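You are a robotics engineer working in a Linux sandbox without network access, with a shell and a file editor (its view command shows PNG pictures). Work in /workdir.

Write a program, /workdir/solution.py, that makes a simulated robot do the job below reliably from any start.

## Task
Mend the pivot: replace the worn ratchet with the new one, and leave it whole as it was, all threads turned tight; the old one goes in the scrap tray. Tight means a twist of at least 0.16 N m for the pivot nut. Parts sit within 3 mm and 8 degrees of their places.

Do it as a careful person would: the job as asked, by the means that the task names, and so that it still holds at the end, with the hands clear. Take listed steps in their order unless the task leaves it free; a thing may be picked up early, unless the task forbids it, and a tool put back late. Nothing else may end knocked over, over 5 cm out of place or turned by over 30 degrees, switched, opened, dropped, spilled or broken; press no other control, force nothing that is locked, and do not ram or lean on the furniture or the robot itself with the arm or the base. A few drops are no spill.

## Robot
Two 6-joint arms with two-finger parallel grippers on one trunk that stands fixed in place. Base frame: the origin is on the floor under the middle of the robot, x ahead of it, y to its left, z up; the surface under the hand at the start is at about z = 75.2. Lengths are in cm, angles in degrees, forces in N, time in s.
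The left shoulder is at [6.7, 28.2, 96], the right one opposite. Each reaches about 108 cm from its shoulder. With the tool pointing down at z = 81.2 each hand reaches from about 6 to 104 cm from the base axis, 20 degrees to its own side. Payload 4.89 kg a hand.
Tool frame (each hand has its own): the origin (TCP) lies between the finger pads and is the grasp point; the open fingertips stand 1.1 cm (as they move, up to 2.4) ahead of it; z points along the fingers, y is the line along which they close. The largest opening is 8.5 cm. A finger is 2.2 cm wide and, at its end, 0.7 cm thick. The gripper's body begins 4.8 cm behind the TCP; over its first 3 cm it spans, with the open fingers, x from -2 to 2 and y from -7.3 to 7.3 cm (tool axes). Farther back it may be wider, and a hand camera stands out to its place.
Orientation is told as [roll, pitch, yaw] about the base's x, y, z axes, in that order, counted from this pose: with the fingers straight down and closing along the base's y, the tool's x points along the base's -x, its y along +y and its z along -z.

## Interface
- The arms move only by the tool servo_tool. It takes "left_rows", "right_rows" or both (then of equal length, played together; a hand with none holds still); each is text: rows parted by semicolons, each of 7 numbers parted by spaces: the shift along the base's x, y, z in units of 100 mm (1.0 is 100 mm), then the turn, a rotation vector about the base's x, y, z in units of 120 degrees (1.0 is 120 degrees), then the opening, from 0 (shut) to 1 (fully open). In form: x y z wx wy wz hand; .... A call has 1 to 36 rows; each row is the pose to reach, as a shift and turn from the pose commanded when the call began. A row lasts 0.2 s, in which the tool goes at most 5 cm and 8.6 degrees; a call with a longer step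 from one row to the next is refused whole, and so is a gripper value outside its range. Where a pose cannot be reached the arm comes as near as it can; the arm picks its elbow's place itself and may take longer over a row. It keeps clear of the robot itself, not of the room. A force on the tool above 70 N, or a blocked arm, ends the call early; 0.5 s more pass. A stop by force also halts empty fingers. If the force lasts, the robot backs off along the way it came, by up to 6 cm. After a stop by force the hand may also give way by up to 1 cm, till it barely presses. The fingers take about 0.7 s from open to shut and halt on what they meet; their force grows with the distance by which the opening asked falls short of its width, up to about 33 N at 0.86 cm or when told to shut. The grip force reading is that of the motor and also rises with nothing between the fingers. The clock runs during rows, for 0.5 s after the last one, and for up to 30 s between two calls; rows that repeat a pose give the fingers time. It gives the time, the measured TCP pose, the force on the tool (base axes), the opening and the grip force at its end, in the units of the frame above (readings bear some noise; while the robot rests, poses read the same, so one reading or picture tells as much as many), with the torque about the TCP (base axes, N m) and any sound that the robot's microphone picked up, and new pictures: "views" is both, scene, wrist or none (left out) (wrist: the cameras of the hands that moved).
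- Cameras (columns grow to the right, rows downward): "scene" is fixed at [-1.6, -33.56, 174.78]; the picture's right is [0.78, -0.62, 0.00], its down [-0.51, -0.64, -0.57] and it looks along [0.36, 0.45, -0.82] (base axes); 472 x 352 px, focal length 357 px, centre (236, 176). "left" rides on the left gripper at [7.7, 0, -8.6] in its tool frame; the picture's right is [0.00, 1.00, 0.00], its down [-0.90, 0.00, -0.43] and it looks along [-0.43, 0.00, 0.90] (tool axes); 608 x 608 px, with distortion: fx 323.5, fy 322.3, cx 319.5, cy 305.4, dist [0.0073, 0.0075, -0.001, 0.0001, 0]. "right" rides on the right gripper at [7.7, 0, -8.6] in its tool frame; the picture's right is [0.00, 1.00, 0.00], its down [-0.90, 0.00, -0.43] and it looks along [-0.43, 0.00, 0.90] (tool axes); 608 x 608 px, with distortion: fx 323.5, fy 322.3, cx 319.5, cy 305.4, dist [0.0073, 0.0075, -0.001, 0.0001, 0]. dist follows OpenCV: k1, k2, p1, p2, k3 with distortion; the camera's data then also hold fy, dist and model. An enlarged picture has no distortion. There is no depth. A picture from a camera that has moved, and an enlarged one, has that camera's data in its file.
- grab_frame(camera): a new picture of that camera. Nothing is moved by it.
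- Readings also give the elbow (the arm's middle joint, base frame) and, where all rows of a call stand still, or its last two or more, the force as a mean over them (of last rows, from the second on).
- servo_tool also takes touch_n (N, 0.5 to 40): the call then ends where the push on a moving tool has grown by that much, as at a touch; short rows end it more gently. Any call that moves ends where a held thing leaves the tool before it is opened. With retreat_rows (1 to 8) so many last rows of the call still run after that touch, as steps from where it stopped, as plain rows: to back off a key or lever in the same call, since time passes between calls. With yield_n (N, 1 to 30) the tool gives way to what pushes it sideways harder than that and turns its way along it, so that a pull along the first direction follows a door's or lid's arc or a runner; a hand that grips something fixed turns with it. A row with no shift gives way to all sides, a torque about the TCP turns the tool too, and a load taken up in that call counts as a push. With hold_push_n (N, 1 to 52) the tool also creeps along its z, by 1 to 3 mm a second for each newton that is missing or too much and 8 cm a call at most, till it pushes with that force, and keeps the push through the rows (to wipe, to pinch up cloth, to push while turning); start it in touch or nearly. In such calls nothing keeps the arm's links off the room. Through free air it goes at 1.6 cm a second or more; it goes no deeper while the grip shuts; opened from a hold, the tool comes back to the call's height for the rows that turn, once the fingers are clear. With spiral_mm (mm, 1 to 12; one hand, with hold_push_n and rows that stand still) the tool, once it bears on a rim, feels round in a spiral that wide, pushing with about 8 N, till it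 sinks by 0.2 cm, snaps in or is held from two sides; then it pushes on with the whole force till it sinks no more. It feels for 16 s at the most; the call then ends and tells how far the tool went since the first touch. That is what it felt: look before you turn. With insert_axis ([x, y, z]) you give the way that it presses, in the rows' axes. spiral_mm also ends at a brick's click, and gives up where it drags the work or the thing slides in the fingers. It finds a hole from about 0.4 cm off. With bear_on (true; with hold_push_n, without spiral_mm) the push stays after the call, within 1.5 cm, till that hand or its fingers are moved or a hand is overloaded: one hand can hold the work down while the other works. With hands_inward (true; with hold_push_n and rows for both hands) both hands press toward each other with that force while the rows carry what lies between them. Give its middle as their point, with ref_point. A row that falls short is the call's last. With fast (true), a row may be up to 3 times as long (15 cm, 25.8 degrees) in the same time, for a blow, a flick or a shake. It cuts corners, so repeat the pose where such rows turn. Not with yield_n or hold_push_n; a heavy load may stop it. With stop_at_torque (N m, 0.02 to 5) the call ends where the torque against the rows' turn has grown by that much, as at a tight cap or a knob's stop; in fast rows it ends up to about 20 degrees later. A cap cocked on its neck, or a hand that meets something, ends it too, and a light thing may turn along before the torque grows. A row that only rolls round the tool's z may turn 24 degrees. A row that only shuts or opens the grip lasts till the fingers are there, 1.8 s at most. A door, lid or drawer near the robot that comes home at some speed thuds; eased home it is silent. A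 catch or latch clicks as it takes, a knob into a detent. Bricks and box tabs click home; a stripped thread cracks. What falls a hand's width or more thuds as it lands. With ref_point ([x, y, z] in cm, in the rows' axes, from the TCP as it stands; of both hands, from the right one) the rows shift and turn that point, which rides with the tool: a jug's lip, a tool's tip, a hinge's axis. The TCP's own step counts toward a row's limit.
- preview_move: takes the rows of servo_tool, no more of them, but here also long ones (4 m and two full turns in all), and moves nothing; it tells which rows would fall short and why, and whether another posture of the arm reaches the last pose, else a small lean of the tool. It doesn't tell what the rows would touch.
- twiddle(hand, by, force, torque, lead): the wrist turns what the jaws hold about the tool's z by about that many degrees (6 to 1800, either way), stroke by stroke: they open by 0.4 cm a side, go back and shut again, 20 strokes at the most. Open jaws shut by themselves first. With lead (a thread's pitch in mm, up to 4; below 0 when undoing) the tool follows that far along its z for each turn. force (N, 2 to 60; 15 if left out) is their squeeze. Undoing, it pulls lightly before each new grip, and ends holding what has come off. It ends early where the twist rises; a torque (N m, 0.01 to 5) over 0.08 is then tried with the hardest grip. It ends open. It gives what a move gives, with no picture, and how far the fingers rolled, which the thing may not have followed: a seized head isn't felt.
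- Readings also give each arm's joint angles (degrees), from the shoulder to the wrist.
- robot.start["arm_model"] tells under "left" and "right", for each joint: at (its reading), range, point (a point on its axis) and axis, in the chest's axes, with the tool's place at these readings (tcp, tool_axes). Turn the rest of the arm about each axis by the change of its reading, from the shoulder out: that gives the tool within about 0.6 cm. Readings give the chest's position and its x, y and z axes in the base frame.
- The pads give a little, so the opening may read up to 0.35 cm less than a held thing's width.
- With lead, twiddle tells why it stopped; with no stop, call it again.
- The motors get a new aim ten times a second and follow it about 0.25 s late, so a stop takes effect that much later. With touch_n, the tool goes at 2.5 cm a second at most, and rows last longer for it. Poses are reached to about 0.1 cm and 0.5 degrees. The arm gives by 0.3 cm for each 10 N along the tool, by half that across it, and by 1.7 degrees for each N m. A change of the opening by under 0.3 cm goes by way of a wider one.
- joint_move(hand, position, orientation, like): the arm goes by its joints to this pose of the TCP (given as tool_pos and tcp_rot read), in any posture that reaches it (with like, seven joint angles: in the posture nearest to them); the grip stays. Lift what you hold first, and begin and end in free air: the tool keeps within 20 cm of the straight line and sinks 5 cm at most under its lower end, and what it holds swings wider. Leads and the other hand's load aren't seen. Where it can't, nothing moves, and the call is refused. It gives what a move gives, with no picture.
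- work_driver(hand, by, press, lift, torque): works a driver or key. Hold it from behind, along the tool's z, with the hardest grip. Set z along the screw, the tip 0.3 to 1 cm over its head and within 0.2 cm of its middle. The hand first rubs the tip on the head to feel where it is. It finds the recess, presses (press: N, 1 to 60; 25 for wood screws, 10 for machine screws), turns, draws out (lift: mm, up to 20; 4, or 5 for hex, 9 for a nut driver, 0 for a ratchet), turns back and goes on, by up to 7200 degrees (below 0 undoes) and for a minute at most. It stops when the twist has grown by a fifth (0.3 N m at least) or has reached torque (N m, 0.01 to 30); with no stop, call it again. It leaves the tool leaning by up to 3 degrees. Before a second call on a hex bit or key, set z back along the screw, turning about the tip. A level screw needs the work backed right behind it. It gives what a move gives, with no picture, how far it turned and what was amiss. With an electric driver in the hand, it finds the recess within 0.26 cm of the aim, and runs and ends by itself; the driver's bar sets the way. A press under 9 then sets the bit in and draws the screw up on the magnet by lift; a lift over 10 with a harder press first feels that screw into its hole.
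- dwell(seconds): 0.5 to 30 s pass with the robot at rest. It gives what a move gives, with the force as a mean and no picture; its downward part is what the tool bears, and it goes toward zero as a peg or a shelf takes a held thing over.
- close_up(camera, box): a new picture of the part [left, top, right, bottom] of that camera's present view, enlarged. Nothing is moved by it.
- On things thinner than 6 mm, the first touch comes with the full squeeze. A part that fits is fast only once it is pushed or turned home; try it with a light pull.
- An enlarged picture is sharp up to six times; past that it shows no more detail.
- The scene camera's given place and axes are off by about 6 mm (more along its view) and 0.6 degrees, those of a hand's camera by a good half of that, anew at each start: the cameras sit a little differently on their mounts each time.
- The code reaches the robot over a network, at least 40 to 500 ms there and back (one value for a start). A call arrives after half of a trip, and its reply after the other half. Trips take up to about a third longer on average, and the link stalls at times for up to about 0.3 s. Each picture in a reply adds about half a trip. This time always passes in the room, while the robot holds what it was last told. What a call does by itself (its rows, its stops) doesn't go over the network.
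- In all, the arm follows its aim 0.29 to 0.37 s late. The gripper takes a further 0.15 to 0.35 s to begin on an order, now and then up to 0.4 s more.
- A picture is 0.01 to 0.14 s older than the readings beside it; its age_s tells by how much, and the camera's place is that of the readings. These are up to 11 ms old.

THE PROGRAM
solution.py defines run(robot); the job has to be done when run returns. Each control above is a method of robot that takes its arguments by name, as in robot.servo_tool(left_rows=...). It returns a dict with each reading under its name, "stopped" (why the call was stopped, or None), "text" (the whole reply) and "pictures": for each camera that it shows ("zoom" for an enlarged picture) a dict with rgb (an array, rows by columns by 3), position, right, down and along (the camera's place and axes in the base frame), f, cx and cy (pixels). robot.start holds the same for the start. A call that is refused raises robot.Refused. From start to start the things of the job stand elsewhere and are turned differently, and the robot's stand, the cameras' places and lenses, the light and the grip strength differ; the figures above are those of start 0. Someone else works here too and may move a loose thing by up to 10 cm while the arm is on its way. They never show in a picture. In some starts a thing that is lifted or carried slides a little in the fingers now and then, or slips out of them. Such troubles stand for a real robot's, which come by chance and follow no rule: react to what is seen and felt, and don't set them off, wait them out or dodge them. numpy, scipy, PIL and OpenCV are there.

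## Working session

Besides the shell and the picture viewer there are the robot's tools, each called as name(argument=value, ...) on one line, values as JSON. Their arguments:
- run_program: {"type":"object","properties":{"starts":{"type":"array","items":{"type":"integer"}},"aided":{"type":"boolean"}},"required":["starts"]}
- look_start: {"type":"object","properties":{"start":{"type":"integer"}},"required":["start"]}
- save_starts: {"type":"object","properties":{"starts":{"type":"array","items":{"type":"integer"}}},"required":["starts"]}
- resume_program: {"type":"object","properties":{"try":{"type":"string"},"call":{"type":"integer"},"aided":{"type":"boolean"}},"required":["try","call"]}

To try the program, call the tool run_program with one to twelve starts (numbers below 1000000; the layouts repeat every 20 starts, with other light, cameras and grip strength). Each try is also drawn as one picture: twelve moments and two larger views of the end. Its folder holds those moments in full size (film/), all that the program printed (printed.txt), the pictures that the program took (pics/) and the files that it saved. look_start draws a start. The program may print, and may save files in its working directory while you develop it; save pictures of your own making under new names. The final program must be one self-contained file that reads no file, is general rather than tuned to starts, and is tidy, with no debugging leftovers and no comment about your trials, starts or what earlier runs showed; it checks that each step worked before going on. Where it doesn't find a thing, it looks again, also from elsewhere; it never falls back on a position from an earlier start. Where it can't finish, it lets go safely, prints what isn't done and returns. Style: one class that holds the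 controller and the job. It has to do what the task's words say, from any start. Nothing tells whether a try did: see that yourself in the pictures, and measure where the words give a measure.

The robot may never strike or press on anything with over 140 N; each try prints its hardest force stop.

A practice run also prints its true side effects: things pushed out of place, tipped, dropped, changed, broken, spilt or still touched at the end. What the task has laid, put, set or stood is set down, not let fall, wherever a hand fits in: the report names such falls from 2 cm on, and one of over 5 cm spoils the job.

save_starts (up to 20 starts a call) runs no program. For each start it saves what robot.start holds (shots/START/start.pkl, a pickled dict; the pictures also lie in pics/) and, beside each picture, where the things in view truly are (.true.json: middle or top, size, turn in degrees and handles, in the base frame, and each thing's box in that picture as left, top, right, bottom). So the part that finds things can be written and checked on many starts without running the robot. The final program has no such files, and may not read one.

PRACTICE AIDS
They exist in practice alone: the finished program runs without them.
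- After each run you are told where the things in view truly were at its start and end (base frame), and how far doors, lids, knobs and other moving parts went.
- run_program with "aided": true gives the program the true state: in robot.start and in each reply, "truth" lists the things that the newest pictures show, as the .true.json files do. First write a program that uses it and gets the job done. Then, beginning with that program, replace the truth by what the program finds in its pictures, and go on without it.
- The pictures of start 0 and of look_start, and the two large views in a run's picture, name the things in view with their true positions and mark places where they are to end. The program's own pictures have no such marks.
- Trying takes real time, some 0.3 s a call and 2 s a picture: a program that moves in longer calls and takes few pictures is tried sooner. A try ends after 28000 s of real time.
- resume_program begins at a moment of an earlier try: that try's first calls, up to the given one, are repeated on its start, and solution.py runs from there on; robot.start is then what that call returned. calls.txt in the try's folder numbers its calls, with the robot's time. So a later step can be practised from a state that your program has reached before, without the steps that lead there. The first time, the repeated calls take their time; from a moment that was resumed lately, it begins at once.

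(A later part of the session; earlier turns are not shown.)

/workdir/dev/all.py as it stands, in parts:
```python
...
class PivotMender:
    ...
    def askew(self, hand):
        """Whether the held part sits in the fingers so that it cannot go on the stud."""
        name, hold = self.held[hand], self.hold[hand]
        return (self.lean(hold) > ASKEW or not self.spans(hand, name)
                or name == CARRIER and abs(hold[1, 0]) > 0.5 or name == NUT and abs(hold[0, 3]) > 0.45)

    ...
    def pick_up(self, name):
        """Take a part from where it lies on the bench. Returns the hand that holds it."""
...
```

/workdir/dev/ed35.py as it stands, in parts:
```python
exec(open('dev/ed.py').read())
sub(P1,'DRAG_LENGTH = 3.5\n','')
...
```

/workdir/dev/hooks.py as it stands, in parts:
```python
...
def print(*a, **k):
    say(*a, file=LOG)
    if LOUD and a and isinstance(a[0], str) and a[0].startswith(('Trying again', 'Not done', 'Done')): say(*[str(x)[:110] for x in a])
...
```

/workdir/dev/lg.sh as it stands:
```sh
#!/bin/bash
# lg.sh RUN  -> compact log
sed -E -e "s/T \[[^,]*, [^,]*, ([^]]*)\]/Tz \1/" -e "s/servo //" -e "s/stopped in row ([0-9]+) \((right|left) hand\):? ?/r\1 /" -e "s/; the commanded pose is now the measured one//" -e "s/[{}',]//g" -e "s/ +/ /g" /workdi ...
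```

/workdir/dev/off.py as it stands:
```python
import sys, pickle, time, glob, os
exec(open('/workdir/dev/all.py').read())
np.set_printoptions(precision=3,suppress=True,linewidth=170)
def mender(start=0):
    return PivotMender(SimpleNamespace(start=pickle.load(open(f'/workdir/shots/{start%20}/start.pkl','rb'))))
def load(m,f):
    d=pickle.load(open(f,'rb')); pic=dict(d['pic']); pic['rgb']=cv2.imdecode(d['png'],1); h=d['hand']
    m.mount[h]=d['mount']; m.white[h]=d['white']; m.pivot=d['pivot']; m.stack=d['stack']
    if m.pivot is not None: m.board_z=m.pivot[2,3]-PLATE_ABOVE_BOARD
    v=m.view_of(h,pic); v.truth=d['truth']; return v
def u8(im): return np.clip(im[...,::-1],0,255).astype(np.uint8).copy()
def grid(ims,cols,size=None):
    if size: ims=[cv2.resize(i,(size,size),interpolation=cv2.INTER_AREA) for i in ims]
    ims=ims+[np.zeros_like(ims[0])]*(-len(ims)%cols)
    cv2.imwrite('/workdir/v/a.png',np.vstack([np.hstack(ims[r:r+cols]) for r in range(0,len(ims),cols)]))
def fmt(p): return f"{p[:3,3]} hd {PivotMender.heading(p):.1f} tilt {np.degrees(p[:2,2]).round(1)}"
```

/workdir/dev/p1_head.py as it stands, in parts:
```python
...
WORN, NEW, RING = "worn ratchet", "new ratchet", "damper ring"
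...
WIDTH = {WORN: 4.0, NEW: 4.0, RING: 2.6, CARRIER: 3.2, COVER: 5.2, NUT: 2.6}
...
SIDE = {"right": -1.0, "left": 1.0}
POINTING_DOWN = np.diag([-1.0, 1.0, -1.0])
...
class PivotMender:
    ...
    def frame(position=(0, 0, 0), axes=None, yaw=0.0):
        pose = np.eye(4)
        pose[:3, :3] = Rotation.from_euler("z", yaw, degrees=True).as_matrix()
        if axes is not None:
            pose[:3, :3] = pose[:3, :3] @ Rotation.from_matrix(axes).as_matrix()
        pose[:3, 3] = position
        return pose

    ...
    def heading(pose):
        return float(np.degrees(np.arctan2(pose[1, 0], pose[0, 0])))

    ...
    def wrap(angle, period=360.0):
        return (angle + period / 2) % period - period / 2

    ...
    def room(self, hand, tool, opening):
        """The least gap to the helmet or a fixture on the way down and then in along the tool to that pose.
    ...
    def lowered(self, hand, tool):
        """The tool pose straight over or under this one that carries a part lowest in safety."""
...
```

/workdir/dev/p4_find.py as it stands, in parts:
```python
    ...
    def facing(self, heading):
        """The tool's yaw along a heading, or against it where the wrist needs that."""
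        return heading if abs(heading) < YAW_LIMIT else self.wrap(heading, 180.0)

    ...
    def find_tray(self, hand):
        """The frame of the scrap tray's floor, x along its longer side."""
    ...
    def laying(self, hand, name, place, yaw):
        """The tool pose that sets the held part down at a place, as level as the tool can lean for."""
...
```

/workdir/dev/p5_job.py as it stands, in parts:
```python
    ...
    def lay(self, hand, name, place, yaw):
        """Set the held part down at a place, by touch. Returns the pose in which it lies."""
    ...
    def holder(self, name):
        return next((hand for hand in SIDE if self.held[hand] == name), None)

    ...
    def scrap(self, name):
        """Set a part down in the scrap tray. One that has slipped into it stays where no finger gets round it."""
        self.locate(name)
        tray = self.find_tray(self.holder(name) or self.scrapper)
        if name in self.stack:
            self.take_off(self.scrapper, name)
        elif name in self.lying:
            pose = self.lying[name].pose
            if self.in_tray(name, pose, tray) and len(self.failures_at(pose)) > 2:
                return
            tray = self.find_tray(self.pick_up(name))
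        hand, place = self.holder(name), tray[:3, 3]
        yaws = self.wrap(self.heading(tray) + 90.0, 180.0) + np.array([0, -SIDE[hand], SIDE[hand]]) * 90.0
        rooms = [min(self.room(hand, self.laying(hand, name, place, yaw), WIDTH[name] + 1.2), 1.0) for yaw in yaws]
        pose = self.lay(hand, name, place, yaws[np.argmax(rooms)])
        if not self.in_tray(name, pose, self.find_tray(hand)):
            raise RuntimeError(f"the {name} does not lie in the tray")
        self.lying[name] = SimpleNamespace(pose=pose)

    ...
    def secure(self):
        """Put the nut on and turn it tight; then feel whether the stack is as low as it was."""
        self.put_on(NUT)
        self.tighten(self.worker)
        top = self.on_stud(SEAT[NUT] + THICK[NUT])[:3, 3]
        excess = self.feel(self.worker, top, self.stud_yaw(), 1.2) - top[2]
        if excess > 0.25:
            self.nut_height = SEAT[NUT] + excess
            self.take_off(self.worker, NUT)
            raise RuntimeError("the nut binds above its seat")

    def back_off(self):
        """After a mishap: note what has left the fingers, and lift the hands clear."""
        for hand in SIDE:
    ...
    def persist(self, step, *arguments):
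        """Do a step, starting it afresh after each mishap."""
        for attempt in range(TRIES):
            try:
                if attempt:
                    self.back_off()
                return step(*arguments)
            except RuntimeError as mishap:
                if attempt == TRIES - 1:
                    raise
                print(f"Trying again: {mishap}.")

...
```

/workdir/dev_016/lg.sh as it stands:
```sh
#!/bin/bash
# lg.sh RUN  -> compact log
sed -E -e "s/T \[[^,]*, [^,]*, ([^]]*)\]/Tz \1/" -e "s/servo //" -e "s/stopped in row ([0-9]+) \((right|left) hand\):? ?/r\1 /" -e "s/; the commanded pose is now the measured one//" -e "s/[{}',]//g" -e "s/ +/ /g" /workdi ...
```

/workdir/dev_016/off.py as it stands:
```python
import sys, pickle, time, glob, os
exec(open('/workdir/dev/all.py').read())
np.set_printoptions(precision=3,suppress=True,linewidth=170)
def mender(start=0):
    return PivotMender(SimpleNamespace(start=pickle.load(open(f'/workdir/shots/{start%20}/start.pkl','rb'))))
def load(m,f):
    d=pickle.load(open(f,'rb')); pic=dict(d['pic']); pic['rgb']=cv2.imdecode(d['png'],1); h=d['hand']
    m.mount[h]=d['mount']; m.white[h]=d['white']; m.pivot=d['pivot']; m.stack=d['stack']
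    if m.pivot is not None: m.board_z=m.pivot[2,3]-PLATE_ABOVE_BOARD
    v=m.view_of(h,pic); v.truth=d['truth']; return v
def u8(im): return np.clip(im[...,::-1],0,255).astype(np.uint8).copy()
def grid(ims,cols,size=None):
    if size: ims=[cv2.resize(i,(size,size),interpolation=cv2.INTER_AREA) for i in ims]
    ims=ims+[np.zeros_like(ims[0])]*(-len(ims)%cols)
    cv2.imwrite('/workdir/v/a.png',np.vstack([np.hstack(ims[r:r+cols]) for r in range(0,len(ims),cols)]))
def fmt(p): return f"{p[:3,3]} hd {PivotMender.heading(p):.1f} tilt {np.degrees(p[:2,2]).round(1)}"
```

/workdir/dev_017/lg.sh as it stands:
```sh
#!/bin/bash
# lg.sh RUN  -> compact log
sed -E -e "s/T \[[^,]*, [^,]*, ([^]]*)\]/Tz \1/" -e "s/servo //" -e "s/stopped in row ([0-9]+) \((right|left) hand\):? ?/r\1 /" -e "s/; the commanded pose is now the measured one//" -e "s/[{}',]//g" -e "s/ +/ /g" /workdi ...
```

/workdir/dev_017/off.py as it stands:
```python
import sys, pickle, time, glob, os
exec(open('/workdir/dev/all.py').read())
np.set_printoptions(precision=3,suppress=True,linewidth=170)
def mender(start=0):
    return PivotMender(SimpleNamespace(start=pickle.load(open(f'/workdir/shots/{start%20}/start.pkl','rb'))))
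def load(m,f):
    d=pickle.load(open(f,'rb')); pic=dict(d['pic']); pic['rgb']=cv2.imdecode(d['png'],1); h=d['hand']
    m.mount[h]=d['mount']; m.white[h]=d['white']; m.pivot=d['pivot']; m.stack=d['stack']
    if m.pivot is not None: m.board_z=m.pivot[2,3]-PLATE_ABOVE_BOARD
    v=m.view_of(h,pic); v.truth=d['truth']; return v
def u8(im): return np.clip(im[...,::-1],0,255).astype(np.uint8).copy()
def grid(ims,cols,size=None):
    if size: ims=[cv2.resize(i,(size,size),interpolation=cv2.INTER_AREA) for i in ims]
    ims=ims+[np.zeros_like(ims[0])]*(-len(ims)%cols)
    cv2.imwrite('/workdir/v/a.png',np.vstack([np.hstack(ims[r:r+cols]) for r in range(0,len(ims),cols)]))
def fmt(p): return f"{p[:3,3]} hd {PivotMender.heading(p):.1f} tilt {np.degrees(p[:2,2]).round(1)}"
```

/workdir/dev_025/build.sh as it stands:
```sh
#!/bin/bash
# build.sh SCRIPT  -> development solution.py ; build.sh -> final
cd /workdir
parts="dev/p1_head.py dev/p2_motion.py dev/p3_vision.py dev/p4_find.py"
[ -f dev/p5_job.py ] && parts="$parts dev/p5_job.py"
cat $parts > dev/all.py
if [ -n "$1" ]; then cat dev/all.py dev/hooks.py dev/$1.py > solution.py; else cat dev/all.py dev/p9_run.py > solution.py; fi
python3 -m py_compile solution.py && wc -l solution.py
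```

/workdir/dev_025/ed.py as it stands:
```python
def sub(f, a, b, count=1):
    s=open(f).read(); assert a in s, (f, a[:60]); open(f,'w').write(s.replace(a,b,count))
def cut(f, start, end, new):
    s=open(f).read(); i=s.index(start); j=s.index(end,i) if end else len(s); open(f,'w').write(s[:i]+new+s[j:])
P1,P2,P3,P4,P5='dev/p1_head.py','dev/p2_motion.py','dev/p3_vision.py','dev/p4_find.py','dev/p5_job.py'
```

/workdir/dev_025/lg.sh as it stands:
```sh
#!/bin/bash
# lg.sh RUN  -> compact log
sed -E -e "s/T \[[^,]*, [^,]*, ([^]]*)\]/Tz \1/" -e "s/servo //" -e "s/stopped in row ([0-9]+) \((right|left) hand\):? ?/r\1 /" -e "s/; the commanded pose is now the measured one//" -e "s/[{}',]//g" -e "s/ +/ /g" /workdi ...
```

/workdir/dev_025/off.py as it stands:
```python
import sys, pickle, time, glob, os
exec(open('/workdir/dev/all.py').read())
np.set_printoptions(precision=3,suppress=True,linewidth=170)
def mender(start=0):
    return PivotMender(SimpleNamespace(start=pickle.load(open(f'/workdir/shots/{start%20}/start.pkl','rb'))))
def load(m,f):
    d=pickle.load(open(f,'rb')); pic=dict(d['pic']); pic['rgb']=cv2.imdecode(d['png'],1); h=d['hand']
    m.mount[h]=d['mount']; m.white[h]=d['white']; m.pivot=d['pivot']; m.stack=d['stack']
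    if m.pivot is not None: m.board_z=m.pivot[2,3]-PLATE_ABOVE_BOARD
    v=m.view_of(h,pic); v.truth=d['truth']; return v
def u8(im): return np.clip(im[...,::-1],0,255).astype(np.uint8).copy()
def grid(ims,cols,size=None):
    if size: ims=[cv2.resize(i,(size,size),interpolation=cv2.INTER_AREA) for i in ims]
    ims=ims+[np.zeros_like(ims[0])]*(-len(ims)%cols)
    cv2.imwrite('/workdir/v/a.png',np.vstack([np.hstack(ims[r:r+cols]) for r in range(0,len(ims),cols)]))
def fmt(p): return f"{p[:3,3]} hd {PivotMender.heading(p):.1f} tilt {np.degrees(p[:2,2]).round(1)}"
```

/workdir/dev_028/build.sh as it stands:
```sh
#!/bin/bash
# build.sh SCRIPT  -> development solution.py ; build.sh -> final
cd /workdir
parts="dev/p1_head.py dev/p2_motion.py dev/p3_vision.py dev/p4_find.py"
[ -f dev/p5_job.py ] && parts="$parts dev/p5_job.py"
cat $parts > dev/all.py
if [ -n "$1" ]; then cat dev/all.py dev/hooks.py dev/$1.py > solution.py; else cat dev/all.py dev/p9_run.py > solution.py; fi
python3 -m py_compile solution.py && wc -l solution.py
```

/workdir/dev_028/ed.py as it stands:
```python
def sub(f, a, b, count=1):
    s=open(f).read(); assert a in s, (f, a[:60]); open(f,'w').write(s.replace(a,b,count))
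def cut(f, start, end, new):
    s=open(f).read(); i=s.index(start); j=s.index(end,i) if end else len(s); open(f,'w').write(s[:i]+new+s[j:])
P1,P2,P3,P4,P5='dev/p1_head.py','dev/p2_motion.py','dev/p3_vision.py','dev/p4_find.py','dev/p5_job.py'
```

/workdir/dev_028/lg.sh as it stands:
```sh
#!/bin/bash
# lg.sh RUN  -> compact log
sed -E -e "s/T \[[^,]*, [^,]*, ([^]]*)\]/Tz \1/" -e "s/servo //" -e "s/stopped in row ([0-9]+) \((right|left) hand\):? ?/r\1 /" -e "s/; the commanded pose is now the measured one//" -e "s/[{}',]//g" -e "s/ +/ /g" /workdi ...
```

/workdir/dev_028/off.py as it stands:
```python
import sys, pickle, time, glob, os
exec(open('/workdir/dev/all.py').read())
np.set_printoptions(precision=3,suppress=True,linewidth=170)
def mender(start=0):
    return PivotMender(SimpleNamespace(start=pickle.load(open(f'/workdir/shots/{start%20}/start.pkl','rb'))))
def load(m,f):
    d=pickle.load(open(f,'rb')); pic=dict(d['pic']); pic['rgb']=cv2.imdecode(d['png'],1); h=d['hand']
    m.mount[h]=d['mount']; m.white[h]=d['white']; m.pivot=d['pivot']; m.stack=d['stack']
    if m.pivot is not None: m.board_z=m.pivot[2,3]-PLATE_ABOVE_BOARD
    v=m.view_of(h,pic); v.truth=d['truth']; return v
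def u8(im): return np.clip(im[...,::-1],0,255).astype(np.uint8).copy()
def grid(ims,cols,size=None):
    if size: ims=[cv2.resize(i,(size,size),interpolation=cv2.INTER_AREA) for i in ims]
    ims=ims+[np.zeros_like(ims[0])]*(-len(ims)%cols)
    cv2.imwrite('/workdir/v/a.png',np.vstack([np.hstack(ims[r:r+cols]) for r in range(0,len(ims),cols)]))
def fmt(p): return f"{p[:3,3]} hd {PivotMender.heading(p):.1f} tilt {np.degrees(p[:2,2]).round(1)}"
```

```bash
cd /workdir; grep -h "fitted" runs/030_start*/log.txt runs/029_start*/log.txt | sed 's/[][]//g' | awk '{n=$2" "$3; d=$NF-$5; if(!(n in lo)||d<lo[n])lo[n]=d; if(!(n in hi)||d>hi[n])hi[n]=d} END{for(k in lo)print k,lo[k],hi[k]}'; grep -h "felt" runs/030_start*/log.txt runs/029_start*/log.txt | awk '{print $2}' | tr '\n' ' '; echo
cat > dev/t24.py <<'E'
exec(open('/workdir/dev/off.py').read())
for s in (0,1,2,3,4,11):
    m=mender(s); fs=sorted(glob.glob(f'runs/030_start{s}/state*.pkl'))
    d=pickle.load(open(fs[3],'rb')); vars(m).update(d)
    m.held['left']=WORN; m.hold['left']=m.frame((0,0,2.3),POINTING_DOWN)
    P=m.pivot[:3,3]; out=[]
    for off in ((0,0),(-0.8,1.2)):
      place=np.array([P[0]-15.8+off[0],P[1]+15.4+off[1],m.board_z+0.4])
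      for yaw in (-90,-60,-45,-30,0,30,45,60,90):
        t=m.laying('left',WORN,place,yaw)
        out.append(f"{yaw}:{m.room('left',t,4.0):.1f}/{m.lowered('left',t)[2,3]-m.board_z:.0f}")
      out.append('\n        ')
    print(s,P.round(0),*out)
E
python3 dev/t24.py
```

```text
pivot cover -0.058 0.056
pivot nut 0.576 0.662
visor carrier -0.075 0.069
new ratchet -0.014 0.155
damper ring -0.02 0.473
-0.118 0.327 -0.001 -0.132 0.261 -0.047 0.092 0.709 -0.068 0.082 -0.006 0.342 0.166 0.298 0.058 -0.035 0.016 0.204 0.721 0.257 0.28 -0.078 -0.078 0.1 0.577 0.121 -0.15 0.65 -0.3 -0.01 -0.113 0.256 -0.333 -0.136 0.167 0.838 -0.25 0.179 0.054 -0.039 0.211 0.026 0.024 -0.083 -0.014 -0.033 0.897 0.679 0.16 -0.13 -0.034 -0.019 0.659 -0.029 0.151 -0.09 -0.053 0.653 -0.412 -0.045 
0 [ 43.   4. 103.] -90:0.5/21 -60:0.5/21 -45:0.5/21 -30:0.5/21 0:-0.4/23 30:-2.0/23 45:-1.7/23 60:-1.2/23 90:-0.9/21 
         -90:1.9/17 -60:1.9/13 -45:1.9/13 -30:1.9/16 0:0.6/20 30:-0.6/21 45:-0.4/21 60:0.2/20 90:-0.1/18 
        
1 [ 48.  -1. 103.] -90:0.6/20 -60:0.6/20 -45:0.6/20 -30:0.6/20 0:-0.5/23 30:-1.9/23 45:-1.6/23 60:-1.0/22 90:-1.0/20 
         -90:2.0/16 -60:2.0/13 -45:2.0/13 -30:2.0/16 0:0.5/20 30:-0.5/21 45:-0.3/21 60:0.3/20 90:-0.2/18 
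        
2 [ 48. -11. 103.] -90:0.6/20 -60:0.6/20 -45:0.6/20 -30:0.6/20 0:-0.5/23 30:-1.9/23 45:-1.6/23 60:-1.0/22 90:-1.0/20 
         -90:2.0/16 -60:2.0/13 -45:2.0/13 -30:2.0/16 0:0.5/20 30:-0.5/21 45:-0.3/21 60:0.3/20 90:-0.2/18 
        
3 [ 43.  -1. 103.] -90:0.7/20 -60:0.7/20 -45:0.7/20 -30:0.7/20 0:-0.7/23 30:-1.8/23 45:-1.6/23 60:-1.0/22 90:-1.1/20 
         -90:2.1/16 -60:2.1/13 -45:2.1/13 -30:2.1/16 0:0.5/20 30:-0.4/21 45:-0.2/20 60:0.4/20 90:-0.4/18 
        
4 [ 48.   4. 103.] -90:0.6/20 -60:0.6/20 -45:0.6/20 -30:0.6/20 0:-0.5/23 30:-1.9/23 45:-1.6/23 60:-1.0/22 90:-1.0/20 
         -90:2.0/16 -60:2.0/13 -45:2.0/13 -30:2.0/16 0:0.5/20 30:-0.5/21 45:-0.3/21 60:0.3/20 90:-0.2/18 
        
11 [ 48.  -1. 103.] -90:0.4/21 -60:0.4/21 -45:0.4/21 -30:0.4/21 0:-0.3/23 30:-2.0/23 45:-1.8/23 60:-1.2/23 90:-0.9/21 
         -90:1.9/17 -60:1.9/13 -45:1.9/13 -30:1.9/16 0:0.6/20 30:-0.7/21 45:-0.4/21 60:0.2/20 90:-0.1/18 
        
```

```bash
cd /workdir; cat > dev/ed36.py <<'E'
exec(open('dev/ed.py').read())
sub(P5,'''        hand, place = self.holder(name), tray[:3, 3]
        yaws = self.wrap(self.heading(tray) + 90.0, 180.0) + np.array([0, -SIDE[hand], SIDE[hand]]) * 90.0
        rooms = [min(self.room(hand, self.laying(hand, name, place, yaw), WIDTH[name] + 1.2), 1.0) for yaw in yaws]
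        pose = self.lay(hand, name, place, yaws[np.argmax(rooms)])
''','''        hand, place, yaw = self.holder(name), tray[:3, 3], self.wrap(self.heading(tray) + 90.0, 180.0)
        if self.askew(hand):
            yaw = max((yaw, yaw - 90.0, yaw + 90.0),
                      key=lambda yaw: min(self.room(hand, self.laying(hand, name, place, yaw), WIDTH[name]), 0.5))
        pose = self.lay(hand, name, place, yaw)
''')
sub(P5,'''            raise RuntimeError("the nut binds above its seat")
''','''            raise RuntimeError("the nut binds above its seat")
        if excess < -0.45:
            raise ValueError("a part is missing under the nut")
''')
sub(P5,'''        """Do a step, starting it afresh after each mishap."""''','''        """Do a step, starting it afresh after each mishap (a RuntimeError)."""''')
E
python3 dev/ed36.py; cat dev/s2.py; dev/build.sh s2; sed -n '/def scrap/,/def secure/p' dev/p5_job.py
```

```text
BUDGET = 900
TRIES = 6
WATCH = False
def script(m):
    whole(m)
    tell(m, names=('green helmet', 'pivot nut', 'pivot cover', 'visor carrier', 'damper ring', 'new ratchet', 'worn ratchet'))
1728 solution.py
    def scrap(self, name):
        """Set a part down in the scrap tray. One that has slipped into it stays where no finger gets round it."""
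        self.locate(name)
        tray = self.find_tray(self.holder(name) or self.scrapper)
        if name in self.stack:
            self.take_off(self.scrapper, name)
        elif name in self.lying:
            pose = self.lying[name].pose
            if self.in_tray(name, pose, tray) and len(self.failures_at(pose)) > 2:
                return
            tray = self.find_tray(self.pick_up(name))
        hand, place, yaw = self.holder(name), tray[:3, 3], self.wrap(self.heading(tray) + 90.0, 180.0)
        if self.askew(hand):
            yaw = max((yaw, yaw - 90.0, yaw + 90.0),
                      key=lambda yaw: min(self.room(hand, self.laying(hand, name, place, yaw), WIDTH[name]), 0.5))
        pose = self.lay(hand, name, place, yaw)
        if not self.in_tray(name, pose, self.find_tray(hand)):
            raise RuntimeError(f"the {name} does not lie in the tray")
        self.lying[name] = SimpleNamespace(pose=pose)

    def put_on(self, name):
        """Put a part on the stud. One that is still held from a failed try is gripped afresh."""
        if self.holder(name):
            self.park(self.holder(name), name)
        self.locate(name)
        if name in self.stack:
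            return
        self.opening[self.lying[name].hand] = FULL_OPENING
        self.sight_posts(self.lying[name].hand)
        hand = self.pick_up(name)
        if self.askew(hand):
            self.park(hand, name)
            hand = self.pick_up(name)
        self.fit(hand, name)
        if name == NUT:
            self.start_thread(hand)
        self.release(hand)
        self.stack.append(name)
        height = self.nut_height if name == NUT else SEAT[name]
        self.slide(hand, (STUD_TOP + 1.0 - height) * self.pivot[:3, 2], 1.0)
        if name != NUT:
            self.find_on_stud(hand, name, height)

    def secure(self):
```

```bash
cd /workdir; cat > dev/ed37.py <<'E'
exec(open('dev/ed.py').read())
sub(P5,'''                return
            tray = self.find_tray(self.pick_up(name))
''','''                print(f"The {name} has slipped into the tray, where it cannot be lifted and set down again.")
                return
            self.pick_up(name)
''')
sub(P5,'''        """Set a part down in the scrap tray. One that has slipped into it stays where no finger gets round it."""''','''        """Set a part down in the middle of the scrap tray."""''')
sub(P5,"yaw = max((yaw, yaw - 90.0, yaw + 90.0),","yaw = max((yaw, self.facing(yaw - 90.0), self.facing(yaw + 90.0)),")
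sub('dev/s2.py','TRIES = 6\n','')
sub('dev/s2.py','BUDGET = 900','BUDGET = 1200')
E
python3 dev/ed37.py; dev/build.sh s2
```

```text
1728 solution.py
```

run_program(starts=[32,33,34,35,36,37,38,39,40,41,42,43])

```text
start 32: the program ran to its end; ended at 876 s after 342 calls; force stops 0; side effects: none; picture: runs/033_start32/film.png
truly, at the start (base frame, cm): new ratchet middle [31.0, -19.0, 76.9], turned -90.0 degrees; visor carrier middle [47.9, 0.6, 104.7], turned -90.0 degrees; pivot cover middle [47.9, -0.6, 105.4], turned -90.0 degrees; pawl middle [47.9, -3.6, 103.6], turned -90.0 degrees; pivot nut middle [47.9, -0.5, 106.3], turned -90.0 degrees; worn ratchet middle [47.9, -0.6, 103.4], turned -90.0 degrees; scrap tray top [32.1, 14.8, 76.2], turned -90.0 degrees; green helmet middle [48.2, -0.8, 91.9], turned -90.0 degrees
truly, at the end (base frame, cm): new ratchet middle [48.0, -0.8, 103.4], turned 0.0 degrees; visor carrier middle [48.1, 0.4, 104.7], turned -92.0 degrees; pivot cover middle [48.1, -0.9, 105.4], turned -82.0 degrees; pawl middle [47.9, -3.8, 103.5], turned -91.0 degrees; pivot nut middle [48.0, -0.8, 106.3], turned 85.0 degrees; worn ratchet middle [31.9, 14.7, 76.5], turned -179.0 degrees; scrap tray top [32.1, 14.8, 76.2], turned -90.0 degrees; green cloth middle [35.8, 33.4, 76.9]; green helmet middle [48.2, -0.9, 91.9], turned -91.0 degrees; divider middle [46.5, -44.7, 78.8], turned 0.0 degrees
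real 1348.5090970993042 clock 875.3 calls 342

start 33: the program ran to its end; ended at 847 s after 397 calls; force stops 0; side effects: none; picture: runs/033_start33/film.png
truly, at the start (base frame, cm): new ratchet middle [31.0, -19.0, 76.9], turned -90.0 degrees; visor carrier middle [47.9, 0.6, 104.7], turned -90.0 degrees; pivot cover middle [47.9, -0.6, 105.4], turned -90.0 degrees; pawl middle [47.9, -3.6, 103.6], turned -90.0 degrees; pivot nut middle [47.9, -0.5, 106.3], turned -90.0 degrees; worn ratchet middle [47.9, -0.6, 103.4], turned -90.0 degrees; scrap tray top [32.1, 14.8, 76.2], turned -90.0 degrees; green helmet middle [48.2, -0.8, 91.9], turned -90.0 degrees
truly, at the end (base frame, cm): new ratchet middle [48.1, -0.9, 103.4], turned 1.0 degrees; damper ring middle [48.1, -1.0, 104.0], turned -89.0 degrees; visor carrier middle [48.2, 0.2, 104.7], turned -90.0 degrees; pivot cover middle [48.2, -1.0, 105.3], turned -68.0 degrees; pawl middle [48.1, -3.9, 103.4], turned -90.0 degrees; pivot nut middle [48.2, -1.0, 106.2], turned 160.0 degrees; worn ratchet middle [31.9, 14.7, 76.5], turned -178.0 degrees; scrap tray top [32.1, 14.8, 76.2], turned -90.0 degrees; green cloth middle [35.8, 33.4, 76.9]; green helmet middle [48.2, -0.8, 91.8], turned -90.0 degrees; divider middle [46.5, -44.7, 78.8], turned 0.0 degrees
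real 1378.2163195610046 clock 846.9 calls 397

start 34: the program ran to its end; ended at 730 s after 339 calls; force stops 0; side effects: none; picture: runs/033_start34/film.png
truly, at the start (base frame, cm): new ratchet middle [31.0, -19.0, 76.9], turned -90.0 degrees; visor carrier middle [47.9, 0.6, 104.7], turned -90.0 degrees; pivot cover middle [47.9, -0.6, 105.4], turned -90.0 degrees; pawl middle [47.9, -3.6, 103.6], turned -90.0 degrees; pivot nut middle [47.9, -0.5, 106.3], turned -90.0 degrees; worn ratchet middle [47.9, -0.6, 103.4], turned -90.0 degrees; scrap tray top [32.1, 14.8, 76.2], turned -90.0 degrees; green helmet middle [48.2, -0.8, 91.9], turned -90.0 degrees
truly, at the end (base frame, cm): new ratchet middle [47.9, -0.7, 103.4], turned 0.0 degrees; damper ring middle [47.9, -0.7, 104.1], turned -121.0 degrees; visor carrier middle [48.0, 0.5, 104.7], turned -91.0 degrees; pivot cover middle [48.0, -0.7, 105.4], turned -84.0 degrees; pawl middle [47.9, -3.7, 103.6], turned -90.0 degrees; pivot nut middle [48.0, -0.7, 106.3], turned 87.0 degrees; worn ratchet middle [31.9, 14.8, 76.5], turned 170.0 degrees; scrap tray top [32.1, 14.8, 76.2], turned -90.0 degrees; green cloth middle [35.8, 33.4, 76.9]; green helmet middle [48.2, -0.8, 91.9], turned -90.0 degrees; divider middle [46.5, -44.7, 78.8], turned 0.0 degrees
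real 1127.9773519039154 clock 729.5 calls 339

start 35: the program ran to its end; ended at 782 s after 352 calls; force stops 0; side effects: none; picture: runs/033_start35/film.png
truly, at the start (base frame, cm): new ratchet middle [31.0, -19.0, 76.9], turned -90.0 degrees; visor carrier middle [47.9, 0.6, 104.7], turned -90.0 degrees; pivot cover middle [47.9, -0.6, 105.4], turned -90.0 degrees; pawl middle [47.9, -3.6, 103.6], turned -90.0 degrees; pivot nut middle [47.9, -0.5, 106.3], turned -90.0 degrees; worn ratchet middle [47.9, -0.6, 103.4], turned -90.0 degrees; scrap tray top [32.1, 14.8, 76.2], turned -90.0 degrees; green helmet middle [48.2, -0.8, 91.9], turned -90.0 degrees
truly, at the end (base frame, cm): new ratchet middle [48.0, -0.6, 103.4], turned 2.0 degrees; visor carrier middle [48.0, 0.7, 104.7], turned -88.0 degrees; pivot cover middle [48.1, -0.6, 105.4], turned -86.0 degrees; pawl middle [48.1, -3.6, 103.5], turned -87.0 degrees; pivot nut middle [48.1, -0.6, 106.3], turned 87.0 degrees; worn ratchet middle [31.7, 14.7, 76.5], turned -177.0 degrees; scrap tray top [32.1, 14.8, 76.2], turned -90.0 degrees; green cloth middle [35.8, 33.4, 76.9]; green helmet middle [48.2, -0.8, 91.8], turned -87.0 degrees; divider middle [46.5, -44.7, 78.8], turned 0.0 degrees
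real 1219.7291808128357 clock 781.5 calls 352

start 36: the program ran to its end; ended at 820 s after 346 calls; force stops 0; side effects: none; picture: runs/033_start36/film.png
truly, at the start (base frame, cm): new ratchet middle [31.0, -19.0, 76.9], turned -90.0 degrees; visor carrier middle [47.9, 0.6, 104.7], turned -90.0 degrees; pivot cover middle [47.9, -0.6, 105.4], turned -90.0 degrees; pawl middle [47.9, -3.6, 103.6], turned -90.0 degrees; pivot nut middle [47.9, -0.5, 106.3], turned -90.0 degrees; worn ratchet middle [47.9, -0.6, 103.4], turned -90.0 degrees; scrap tray top [32.1, 14.8, 76.2], turned -90.0 degrees; green helmet middle [48.2, -0.8, 91.9], turned -90.0 degrees
truly, at the end (base frame, cm): new ratchet middle [47.9, -0.8, 103.4], turned -1.0 degrees; damper ring middle [48.0, -0.9, 104.1], turned -94.0 degrees; visor carrier middle [48.1, 0.4, 104.7], turned -92.0 degrees; pivot cover middle [48.1, -0.9, 105.4], turned -91.0 degrees; pawl middle [47.9, -3.8, 103.5], turned -91.0 degrees; pivot nut middle [48.1, -0.9, 106.3], turned 86.0 degrees; worn ratchet middle [32.1, 14.8, 76.5], turned 179.0 degrees; scrap tray top [32.1, 14.8, 76.2], turned -90.0 degrees; green cloth middle [35.8, 33.4, 76.9]; green helmet middle [48.2, -0.8, 91.9], turned -91.0 degrees; divider middle [46.5, -44.7, 78.8], turned 0.0 degrees
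real 1255.2041745185852 clock 819.1 calls 346

start 37: the program ran to its end; ended at 770 s after 339 calls; force stops 0; side effects: none; picture: runs/033_start37/film.png
truly, at the start (base frame, cm): new ratchet middle [31.0, -19.0, 76.9], turned -90.0 degrees; visor carrier middle [47.9, 0.6, 104.7], turned -90.0 degrees; pivot cover middle [47.9, -0.6, 105.4], turned -90.0 degrees; pawl middle [47.9, -3.6, 103.6], turned -90.0 degrees; pivot nut middle [47.9, -0.5, 106.3], turned -90.0 degrees; worn ratchet middle [47.9, -0.6, 103.4], turned -90.0 degrees; scrap tray top [32.1, 14.8, 76.2], turned -90.0 degrees; green helmet middle [48.2, -0.8, 91.9], turned -90.0 degrees
truly, at the end (base frame, cm): new ratchet middle [48.0, -0.5, 103.4], turned 2.0 degrees; damper ring middle [48.1, -0.6, 104.0], turned -81.0 degrees; visor carrier middle [48.0, 0.7, 104.6], turned -88.0 degrees; pivot cover middle [48.1, -0.5, 105.3], turned -85.0 degrees; pawl middle [48.2, -3.6, 103.5], turned -87.0 degrees; pivot nut middle [48.1, -0.5, 106.2], turned 88.0 degrees; worn ratchet middle [32.1, 14.8, 76.5], turned -177.0 degrees; scrap tray top [32.1, 14.8, 76.2], turned -90.0 degrees; green cloth middle [35.8, 33.4, 76.9]; green helmet middle [48.2, -0.7, 91.8], turned -87.0 degrees; divider middle [46.5, -44.7, 78.8], turned 0.0 degrees
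real 1194.0252900123596 clock 769.4 calls 339

start 38: the program ran to its end; ended at 793 s after 338 calls; force stops 0; side effects: none; picture: runs/033_start38/film.png
truly, at the start (base frame, cm): new ratchet middle [31.0, -19.0, 76.9], turned -90.0 degrees; visor carrier middle [47.9, 0.6, 104.7], turned -90.0 degrees; pivot cover middle [47.9, -0.6, 105.4], turned -90.0 degrees; pawl middle [47.9, -3.6, 103.6], turned -90.0 degrees; pivot nut middle [47.9, -0.5, 106.3], turned -90.0 degrees; worn ratchet middle [47.9, -0.6, 103.4], turned -90.0 degrees; scrap tray top [32.1, 14.8, 76.2], turned -90.0 degrees; green helmet middle [48.2, -0.8, 91.9], turned -90.0 degrees
truly, at the end (base frame, cm): new ratchet middle [48.0, -0.7, 103.4], turned 0.0 degrees; visor carrier middle [48.0, 0.4, 104.7], turned -90.0 degrees; pivot cover middle [48.0, -0.8, 105.4], turned -90.0 degrees; pawl middle [47.9, -3.7, 103.5], turned -90.0 degrees; pivot nut middle [48.0, -0.7, 106.3], turned 86.0 degrees; worn ratchet middle [31.9, 14.8, 76.5], turned -180.0 degrees; scrap tray top [32.1, 14.8, 76.2], turned -90.0 degrees; green cloth middle [35.8, 33.4, 76.9]; green helmet middle [48.2, -0.8, 91.9], turned -90.0 degrees; divider middle [46.5, -44.7, 78.8], turned 0.0 degrees
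real 1266.688820362091 clock 793.0 calls 338

start 39: the program ran to its end; ended at 816 s after 355 calls; force stops 0; side effects: none; picture: runs/033_start39/film.png
truly, at the start (base frame, cm): new ratchet middle [31.0, -19.0, 76.9], turned -90.0 degrees; visor carrier middle [47.9, 0.7, 104.7], turned -90.0 degrees; pivot cover middle [47.9, -0.6, 105.4], turned -90.0 degrees; pawl middle [47.9, -3.6, 103.6], turned -90.0 degrees; pivot nut middle [47.9, -0.5, 106.3], turned -90.0 degrees; worn ratchet middle [47.9, -0.6, 103.4], turned -90.0 degrees; scrap tray top [32.1, 14.8, 76.2], turned -90.0 degrees; green helmet middle [48.2, -0.8, 91.9], turned -90.0 degrees
truly, at the end (base frame, cm): new ratchet middle [48.1, -0.4, 103.4], turned -12.0 degrees; visor carrier middle [48.1, 0.8, 104.6], turned -87.0 degrees; pivot cover middle [48.1, -0.4, 105.3], turned -87.0 degrees; pawl middle [48.1, -3.5, 103.5], turned -88.0 degrees; pivot nut middle [48.1, -0.4, 106.2], turned 88.0 degrees; worn ratchet middle [31.9, 14.8, 76.5], turned -178.0 degrees; scrap tray top [32.1, 14.8, 76.2], turned -90.0 degrees; green cloth middle [35.8, 33.4, 76.9]; green helmet middle [48.2, -0.8, 91.8], turned -88.0 degrees; divider middle [46.5, -44.7, 78.8], turned 0.0 degrees
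real 1309.083572626114 clock 815.4 calls 355

start 40: the program ran to its end; ended at 752 s after 336 calls; force stops 0; side effects: none; picture: runs/033_start40/film.png
truly, at the start (base frame, cm): new ratchet middle [26.0, -14.0, 76.9], turned -90.0 degrees; visor carrier middle [42.9, 5.6, 104.7], turned -90.0 degrees; pivot cover middle [42.9, 4.4, 105.4], turned -90.0 degrees; pawl middle [42.9, 1.4, 103.6], turned -90.0 degrees; pivot nut middle [42.9, 4.5, 106.3], turned -90.0 degrees; worn ratchet middle [42.9, 4.4, 103.4], turned -90.0 degrees; scrap tray top [27.1, 19.8, 76.2], turned -90.0 degrees; green helmet middle [43.2, 4.2, 91.9], turned -90.0 degrees
truly, at the end (base frame, cm): new ratchet middle [43.0, 4.2, 103.4], turned -1.0 degrees; visor carrier middle [43.2, 5.4, 104.7], turned -92.0 degrees; pivot cover middle [43.2, 4.2, 105.4], turned -92.0 degrees; pawl middle [43.1, 1.2, 103.5], turned -90.0 degrees; pivot nut middle [43.2, 4.2, 106.3], turned 93.0 degrees; worn ratchet middle [27.0, 19.9, 76.5], turned 169.0 degrees; scrap tray top [27.1, 19.8, 76.2], turned -90.0 degrees; divider middle [41.5, -39.7, 78.8], turned 0.0 degrees; green helmet middle [43.2, 4.2, 91.8], turned -90.0 degrees; green cloth middle [30.8, 38.4, 76.9]; pink cloth middle [46.1, 36.2, 76.4]
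real 1172.814435005188 clock 751.3 calls 336

start 41: the program ran to its end; ended at 812 s after 353 calls; force stops 0; side effects: none; picture: runs/033_start41/film.png
truly, at the start (base frame, cm): new ratchet middle [31.0, -19.0, 76.9], turned -90.0 degrees; visor carrier middle [47.9, 0.6, 104.7], turned -90.0 degrees; pivot cover middle [47.9, -0.6, 105.4], turned -90.0 degrees; pawl middle [47.9, -3.6, 103.6], turned -90.0 degrees; pivot nut middle [47.9, -0.5, 106.3], turned -90.0 degrees; worn ratchet middle [47.9, -0.6, 103.4], turned -90.0 degrees; scrap tray top [32.1, 14.8, 76.2], turned -90.0 degrees; green helmet middle [48.2, -0.8, 91.9], turned -90.0 degrees
truly, at the end (base frame, cm): new ratchet middle [48.1, -0.9, 103.4], turned 1.0 degrees; damper ring middle [48.1, -1.0, 104.0], turned -89.0 degrees; visor carrier middle [48.2, 0.2, 104.7], turned -90.0 degrees; pivot cover middle [48.2, -1.0, 105.3], turned -89.0 degrees; pawl middle [48.1, -4.0, 103.4], turned -90.0 degrees; pivot nut middle [48.2, -1.0, 106.2], turned 87.0 degrees; worn ratchet middle [32.0, 14.8, 76.5], turned -179.0 degrees; scrap tray top [32.1, 14.8, 76.2], turned -90.0 degrees; green cloth middle [35.8, 33.4, 76.9]; green helmet middle [48.2, -0.8, 91.8], turned -90.0 degrees; divider middle [46.5, -44.7, 78.8], turned 0.0 degrees
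real 1286.010802745819 clock 811.6 calls 353

start 42: the program ran to its end; ended at 710 s after 333 calls; force stops 0; side effects: none; picture: runs/033_start42/film.png
truly, at the start (base frame, cm): new ratchet middle [31.0, -29.0, 76.9], turned -90.0 degrees; visor carrier middle [47.9, -9.3, 104.7], turned -90.0 degrees; pivot cover middle [47.9, -10.6, 105.4], turned -90.0 degrees; pivot nut middle [47.9, -10.5, 106.3], turned -90.0 degrees; worn ratchet middle [47.9, -10.6, 103.4], turned -90.0 degrees; scrap tray top [32.1, 4.8, 76.2], turned -90.0 degrees; green helmet middle [48.2, -10.8, 91.9], turned -90.0 degrees; divider middle [46.5, -54.7, 78.8], turned 0.0 degrees; pink cloth middle [51.1, 21.2, 76.4]; scrap tray middle [32.1, 4.8, 77.2], turned -90.0 degrees
truly, at the end (base frame, cm): new ratchet middle [48.2, -10.4, 103.3], turned 3.0 degrees; damper ring middle [48.3, -10.4, 103.9], turned -109.0 degrees; visor carrier middle [48.3, -9.1, 104.6], turned -87.0 degrees; pivot cover middle [48.4, -10.4, 105.3], turned -87.0 degrees; pawl middle [48.4, -13.4, 103.5], turned -86.0 degrees; pivot nut middle [48.4, -10.3, 106.2], turned -176.0 degrees; worn ratchet middle [31.9, 4.6, 76.5], turned 180.0 degrees; scrap tray top [32.1, 4.8, 76.2], turned -90.0 degrees; green helmet middle [48.1, -10.7, 91.7], turned -86.0 degrees; green cloth middle [35.8, 23.4, 76.9]
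real 1102.7186241149902 clock 709.6 calls 333

start 43: the program ran to its end; ended at 558 s after 274 calls; force stops 0; side effects: pivot worn was dropped, not set down; picture: runs/033_start43/film.png
truly, at the start (base frame, cm): new ratchet middle [26.0, -19.0, 76.9], turned -90.0 degrees; visor carrier middle [42.9, 0.6, 104.7], turned -90.0 degrees; pivot cover middle [42.9, -0.6, 105.4], turned -90.0 degrees; pawl middle [42.9, -3.6, 103.6], turned -90.0 degrees; pivot nut middle [42.9, -0.5, 106.3], turned -90.0 degrees; worn ratchet middle [42.9, -0.6, 103.4], turned -90.0 degrees; scrap tray top [27.1, 14.8, 76.2], turned -90.0 degrees; green helmet middle [43.2, -0.8, 91.9], turned -90.0 degrees
truly, at the end (base frame, cm): new ratchet middle [26.0, -19.0, 76.9], turned -90.0 degrees; damper ring middle [35.8, -59.1, 75.3], turned -90.0 degrees; visor carrier middle [51.7, -53.1, 75.3], turned -92.0 degrees; pivot cover middle [42.8, -52.8, 75.3], turned -88.0 degrees; pawl middle [42.9, -3.8, 103.5], turned -89.0 degrees; pivot nut middle [56.2, -48.3, 75.5], turned 112.0 degrees; worn ratchet middle [33.5, 6.1, 77.2], turned -155.0 degrees; scrap tray top [27.1, 14.8, 76.2], turned -90.0 degrees; green helmet middle [43.2, -0.8, 91.9], turned -89.0 degrees; scrap tray middle [27.1, 14.8, 77.2], turned -90.0 degrees; green cloth middle [30.8, 33.4, 76.9]; pink cloth middle [46.1, 31.2, 76.4]; cradle board middle [40.0, -1.0, 77.6], turned -90.0 degrees; divider middle [41.5, -44.7, 78.8], turned 0.0 degrees
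EXC ValueError('no hand has room to take the worn ratchet')
real 942.8944506645203 clock 557.6 calls 274
```

```bash
cd /workdir; for s in 32 33 34 35 36 37 38 39 40 41 42; do echo -n "$s: "; grep -E "Trying|twist" runs/033_start$s/log.txt | grep -E "Trying" | cut -c14-90 | tr '\n' '|'; grep twist runs/033_start$s/log.txt | tail -1; done; dev/lg.sh 033_start43 190 | awk '/step 6/,0' | cut -c1-190 | grep -v ' see v\[[0-9]* [0-9]*\]' | head -50
```

```text
32:    twist 0.31 height 2.755
33:  stopped in row 5 (right hand): the held thing left the tool; the commanded p| stopped in row 8 (right hand): the held thing left the tool; the commanded p| the fingers did not close on the pivot nut.|   twist 0.339 height 2.7
34:  stopped in row 1 (right hand): the held thing left the tool; the commanded p|   twist 0.277 height 2.7
35:    twist 0.323 height 2.713
36:    twist 0.265 height 2.705
37:    twist 0.335 height 2.723
38:    twist 0.319 height 2.7
39:  the visor carrier is not where it was.|   twist 0.341 height 2.701
40:    twist 0.274 height 2.704
41:  the visor carrier is not where it was.|   twist 0.303 height 2.722
42:    twist 0.267 height 2.702
===== step 6: put the worn ratchet in the scrap tray
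#167 t=370 r [35.74 -59.23 111.92] [0.1 0.3 89.7] F [0.3 0.6 -0.4] Tz -0.04 o 3.74 g 0.1 
#168 t=374 r [35.94 -32.16 119.85] [0.0 -0.1 -0.2] F [0.7 0.5 -0.5] Tz 0.01 o 3.74 g 0.1 
#169 t=376 l [28.8 16.64 112.35] [0.2 0.0 0.0] F [0.6 -1.3 -0.2] Tz -0.02 o 8.48 g 0.1 
#171 t=379 l [42.91 1.11 111.93] [0.2 -0.1 90.4] F [-0.2 0.3 -0.5] Tz -0.04 o 7.0 g 0.1 
 see v[172] worn ratchet: match 0.49 support 0.58 [ 42.742 -0.365 102.53 ] hd 90.6 tilt [1.2 1.6] 
#173 t=382 l [42.81 -0.22 107.17] [0.5 1.7 90.7] F [-0.8 1.2 0.0] Tz 0.0 o 5.07 g 0.1 touch_n: 8.0 
#174 t=385 l [42.74 -0.27 105.74] [0.5 1.7 90.7] F [0.0 0.2 0.1] Tz 0.01 o 5.07 g 0.0 touch_n: 4.0 
#175 t=387 l [42.78 -0.28 105.77] [0.3 1.7 90.7] F [0.3 -0.2 0.9] Tz -0.03 o 4.01 g 30.5 
#176 t=391 l [42.7 -0.09 110.4] [0.4 1.7 90.7] F [-0.3 0.3 -0.5] Tz 0.0 o 4.01 g 30.8 touch_n: 8.0 
#177 t=394 l [31.07 10.98 106.08] [-0.1 0.5 22.9] F [-0.3 0.0 0.1] Tz 0.0 o 0.0 g 24.6 STOP r11 the held thing left the tool heard: thud
Trying again: r11 the held thing left the tool.
#178 t=396 l [31.11 10.97 106.11] [0.0 0.5 23.4] F [0.0 0.4 -0.1] Tz 0.01 o 1.0 g 0.1 
#179 t=397 l [31.2 10.98 112.28] [-0.1 0.5 23.4] F [0.0 0.4 0.0] Tz -0.02 o 1.0 g 0.0 
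#180 t=399 l [35.91 31.92 120.28] [-0.2 0.2 0.7] F [0.8 -0.3 -0.2] Tz -0.02 o 1.0 g 0.1 
#181 t=403 r [42.68 1.07 111.54] [0.1 0.1 90.7] F [-0.5 0.1 0.3] Tz -0.01 o 7.06 g 0.2 
 see v[182] worn ratchet: match 0.29 support 0.42 [ 42.863 0.179 103.738] hd 90.6 tilt [-0.7 -0.1] 
#183 t=406 r [35.76 -32.05 119.84] [-0.1 -0.3 0.1] F [-0.6 0.6 -0.1] Tz -0.03 o 7.06 g 0.1 
#184 t=410 l [27.85 18.47 112.13] [0.0 0.2 -89.8] F [0.0 -0.4 -1.0] Tz -0.02 o 8.52 g 0.0 
 changes v50 v185 [[-9.0 7.0] [-6.0 -13.0] [-45.0 41.0] [-21.0 15.0] [-17.0 10.0] [-34.0 41.0]]
 guesses v186 ref 50 worn ratchet at [ -9.2 6.9 -26.7] 5 cpu 1.1 
#187 t=413 l [39.21 18.55 112.16] [-0.2 0.1 -89.7] F [1.3 0.2 0.3] Tz 0.01 o 8.52 g 0.1 
#189 t=415 l [27.85 18.57 112.17] [0.1 0.1 -89.7] F [-0.8 -0.3 0.6] Tz -0.01 o 8.52 g 0.1 
 RECOGNISED worn ratchet [33.5 6.1 76.7] lean 36 
Trying again: no hand has room to take the worn ratchet.
#190 t=433 l [36.07 31.86 120.24] [-0.1 0.0 0.1] F [1.2 -0.3 0.5] Tz 0.03 o 8.52 g 0.0 
#191 t=436 r [42.87 0.36 123.84] [0.0 -0.1 90.1] F [0.9 0.0 -0.3] Tz 0.0 o 8.51 g 0.0 
 changes v55 v192 [[1.0 3.0] [1.0 9.0] [1.0 14.0] [-16.0 21.0] [1.0 22.0]]
 guesses v193 ref 55 worn ratchet at [0. 0. 0.5] 0 cpu 0.7 
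 guesses v194 ref 55 worn ratchet at [ 0.5 -1.7 0.7] 0 cpu 0.7 
 guesses v195 ref 55 worn ratchet at [0.4 1.2 0.7] 0 cpu 0.6 
 guesses v196 ref 55 worn ratchet at [0.2 4.3 0.1] 0 cpu 0.5 
 guesses v197 ref 55 worn ratchet at [-16.3 21.4 -26.7] 0 cpu 0.4 
 guesses v198 ref 55 worn ratchet at [ 0.4 10.2 -3.9] 0 cpu 0.7 
#199 t=445 r [36.1 -32.18 119.82] [0.0 0.0 0.0] F [0.3 0.0 0.3] Tz -0.01 o 8.51 g 0.0 
#200 t=448 l [22.74 1.54 112.22] [0.4 -0.1 -89.9] F [-0.7 -0.5 0.4] Tz 0.04 o 8.52 g 0.1 
 changes v52 v201 [[-9.0 8.0] [6.0 2.0] [12.0 1.0] [-2.0 4.0] [-7.0 -7.0] [-49.0 -29.0] [6.0 24.0] [-11.0 15.0]]
 guesses v202 ref 52 worn ratchet at [-13.8 8.6 -7. ] 1 cpu 0.7 
#203 t=451 l [22.66 7.89 112.25] [0.1 -0.1 -89.8] F [0.1 0.1 -0.7] Tz 0.0 o 8.52 g 0.1 
#205 t=453 l [22.75 1.6 112.14] [0.1 0.2 -89.8] F [-0.4 -0.4 -0.4] Tz 0.01 o 8.52 g 0.1 
 guesses v206 ref 52 worn ratchet at [-8.2 6.4 -1.9] 0 cpu 1.0 
 guesses v207 ref 52 worn ratchet at [-6.1 5.9 -1. ] 0 cpu 0.6 
 guesses v208 ref 52 worn ratchet at [-11.4 7. -3.3] 0 cpu 0.7 
 guesses v209 ref 52 worn ratchet at [-13.7 1.7 -3.3] 0 cpu 0.4 
 guesses v210 ref 52 worn ratchet at [ 5.5 23.8 -26.7] 0 cpu 0.7 
 guesses v211 ref 52 worn ratchet at [-11.5 15.4 -26.7] 0 cpu 0.7 
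#212 t=461 l [36.05 32.15 120.22] [-0.2 0.1 0.0] F [0.1 -0.5 0.0] Tz 0.03 o 8.52 g 0.1 
#213 t=465 r [22.73 -2.36 111.98] [0.1 0.2 89.8] F [-0.7 -0.3 -0.1] Tz -0.01 o 8.51 g 0.1 
 changes v65 v214 [[12.0 25.0] [-1.0 24.0] [-7.0 -12.0] [-27.0 8.0] [-20.0 16.0] [-1.0 15.0] [-23.0 -5.0] [-11.0 20.0]]
 guesses v215 ref 65 worn ratchet at [-6.5 5.3 -0.9] 0 cpu 0.5 
```

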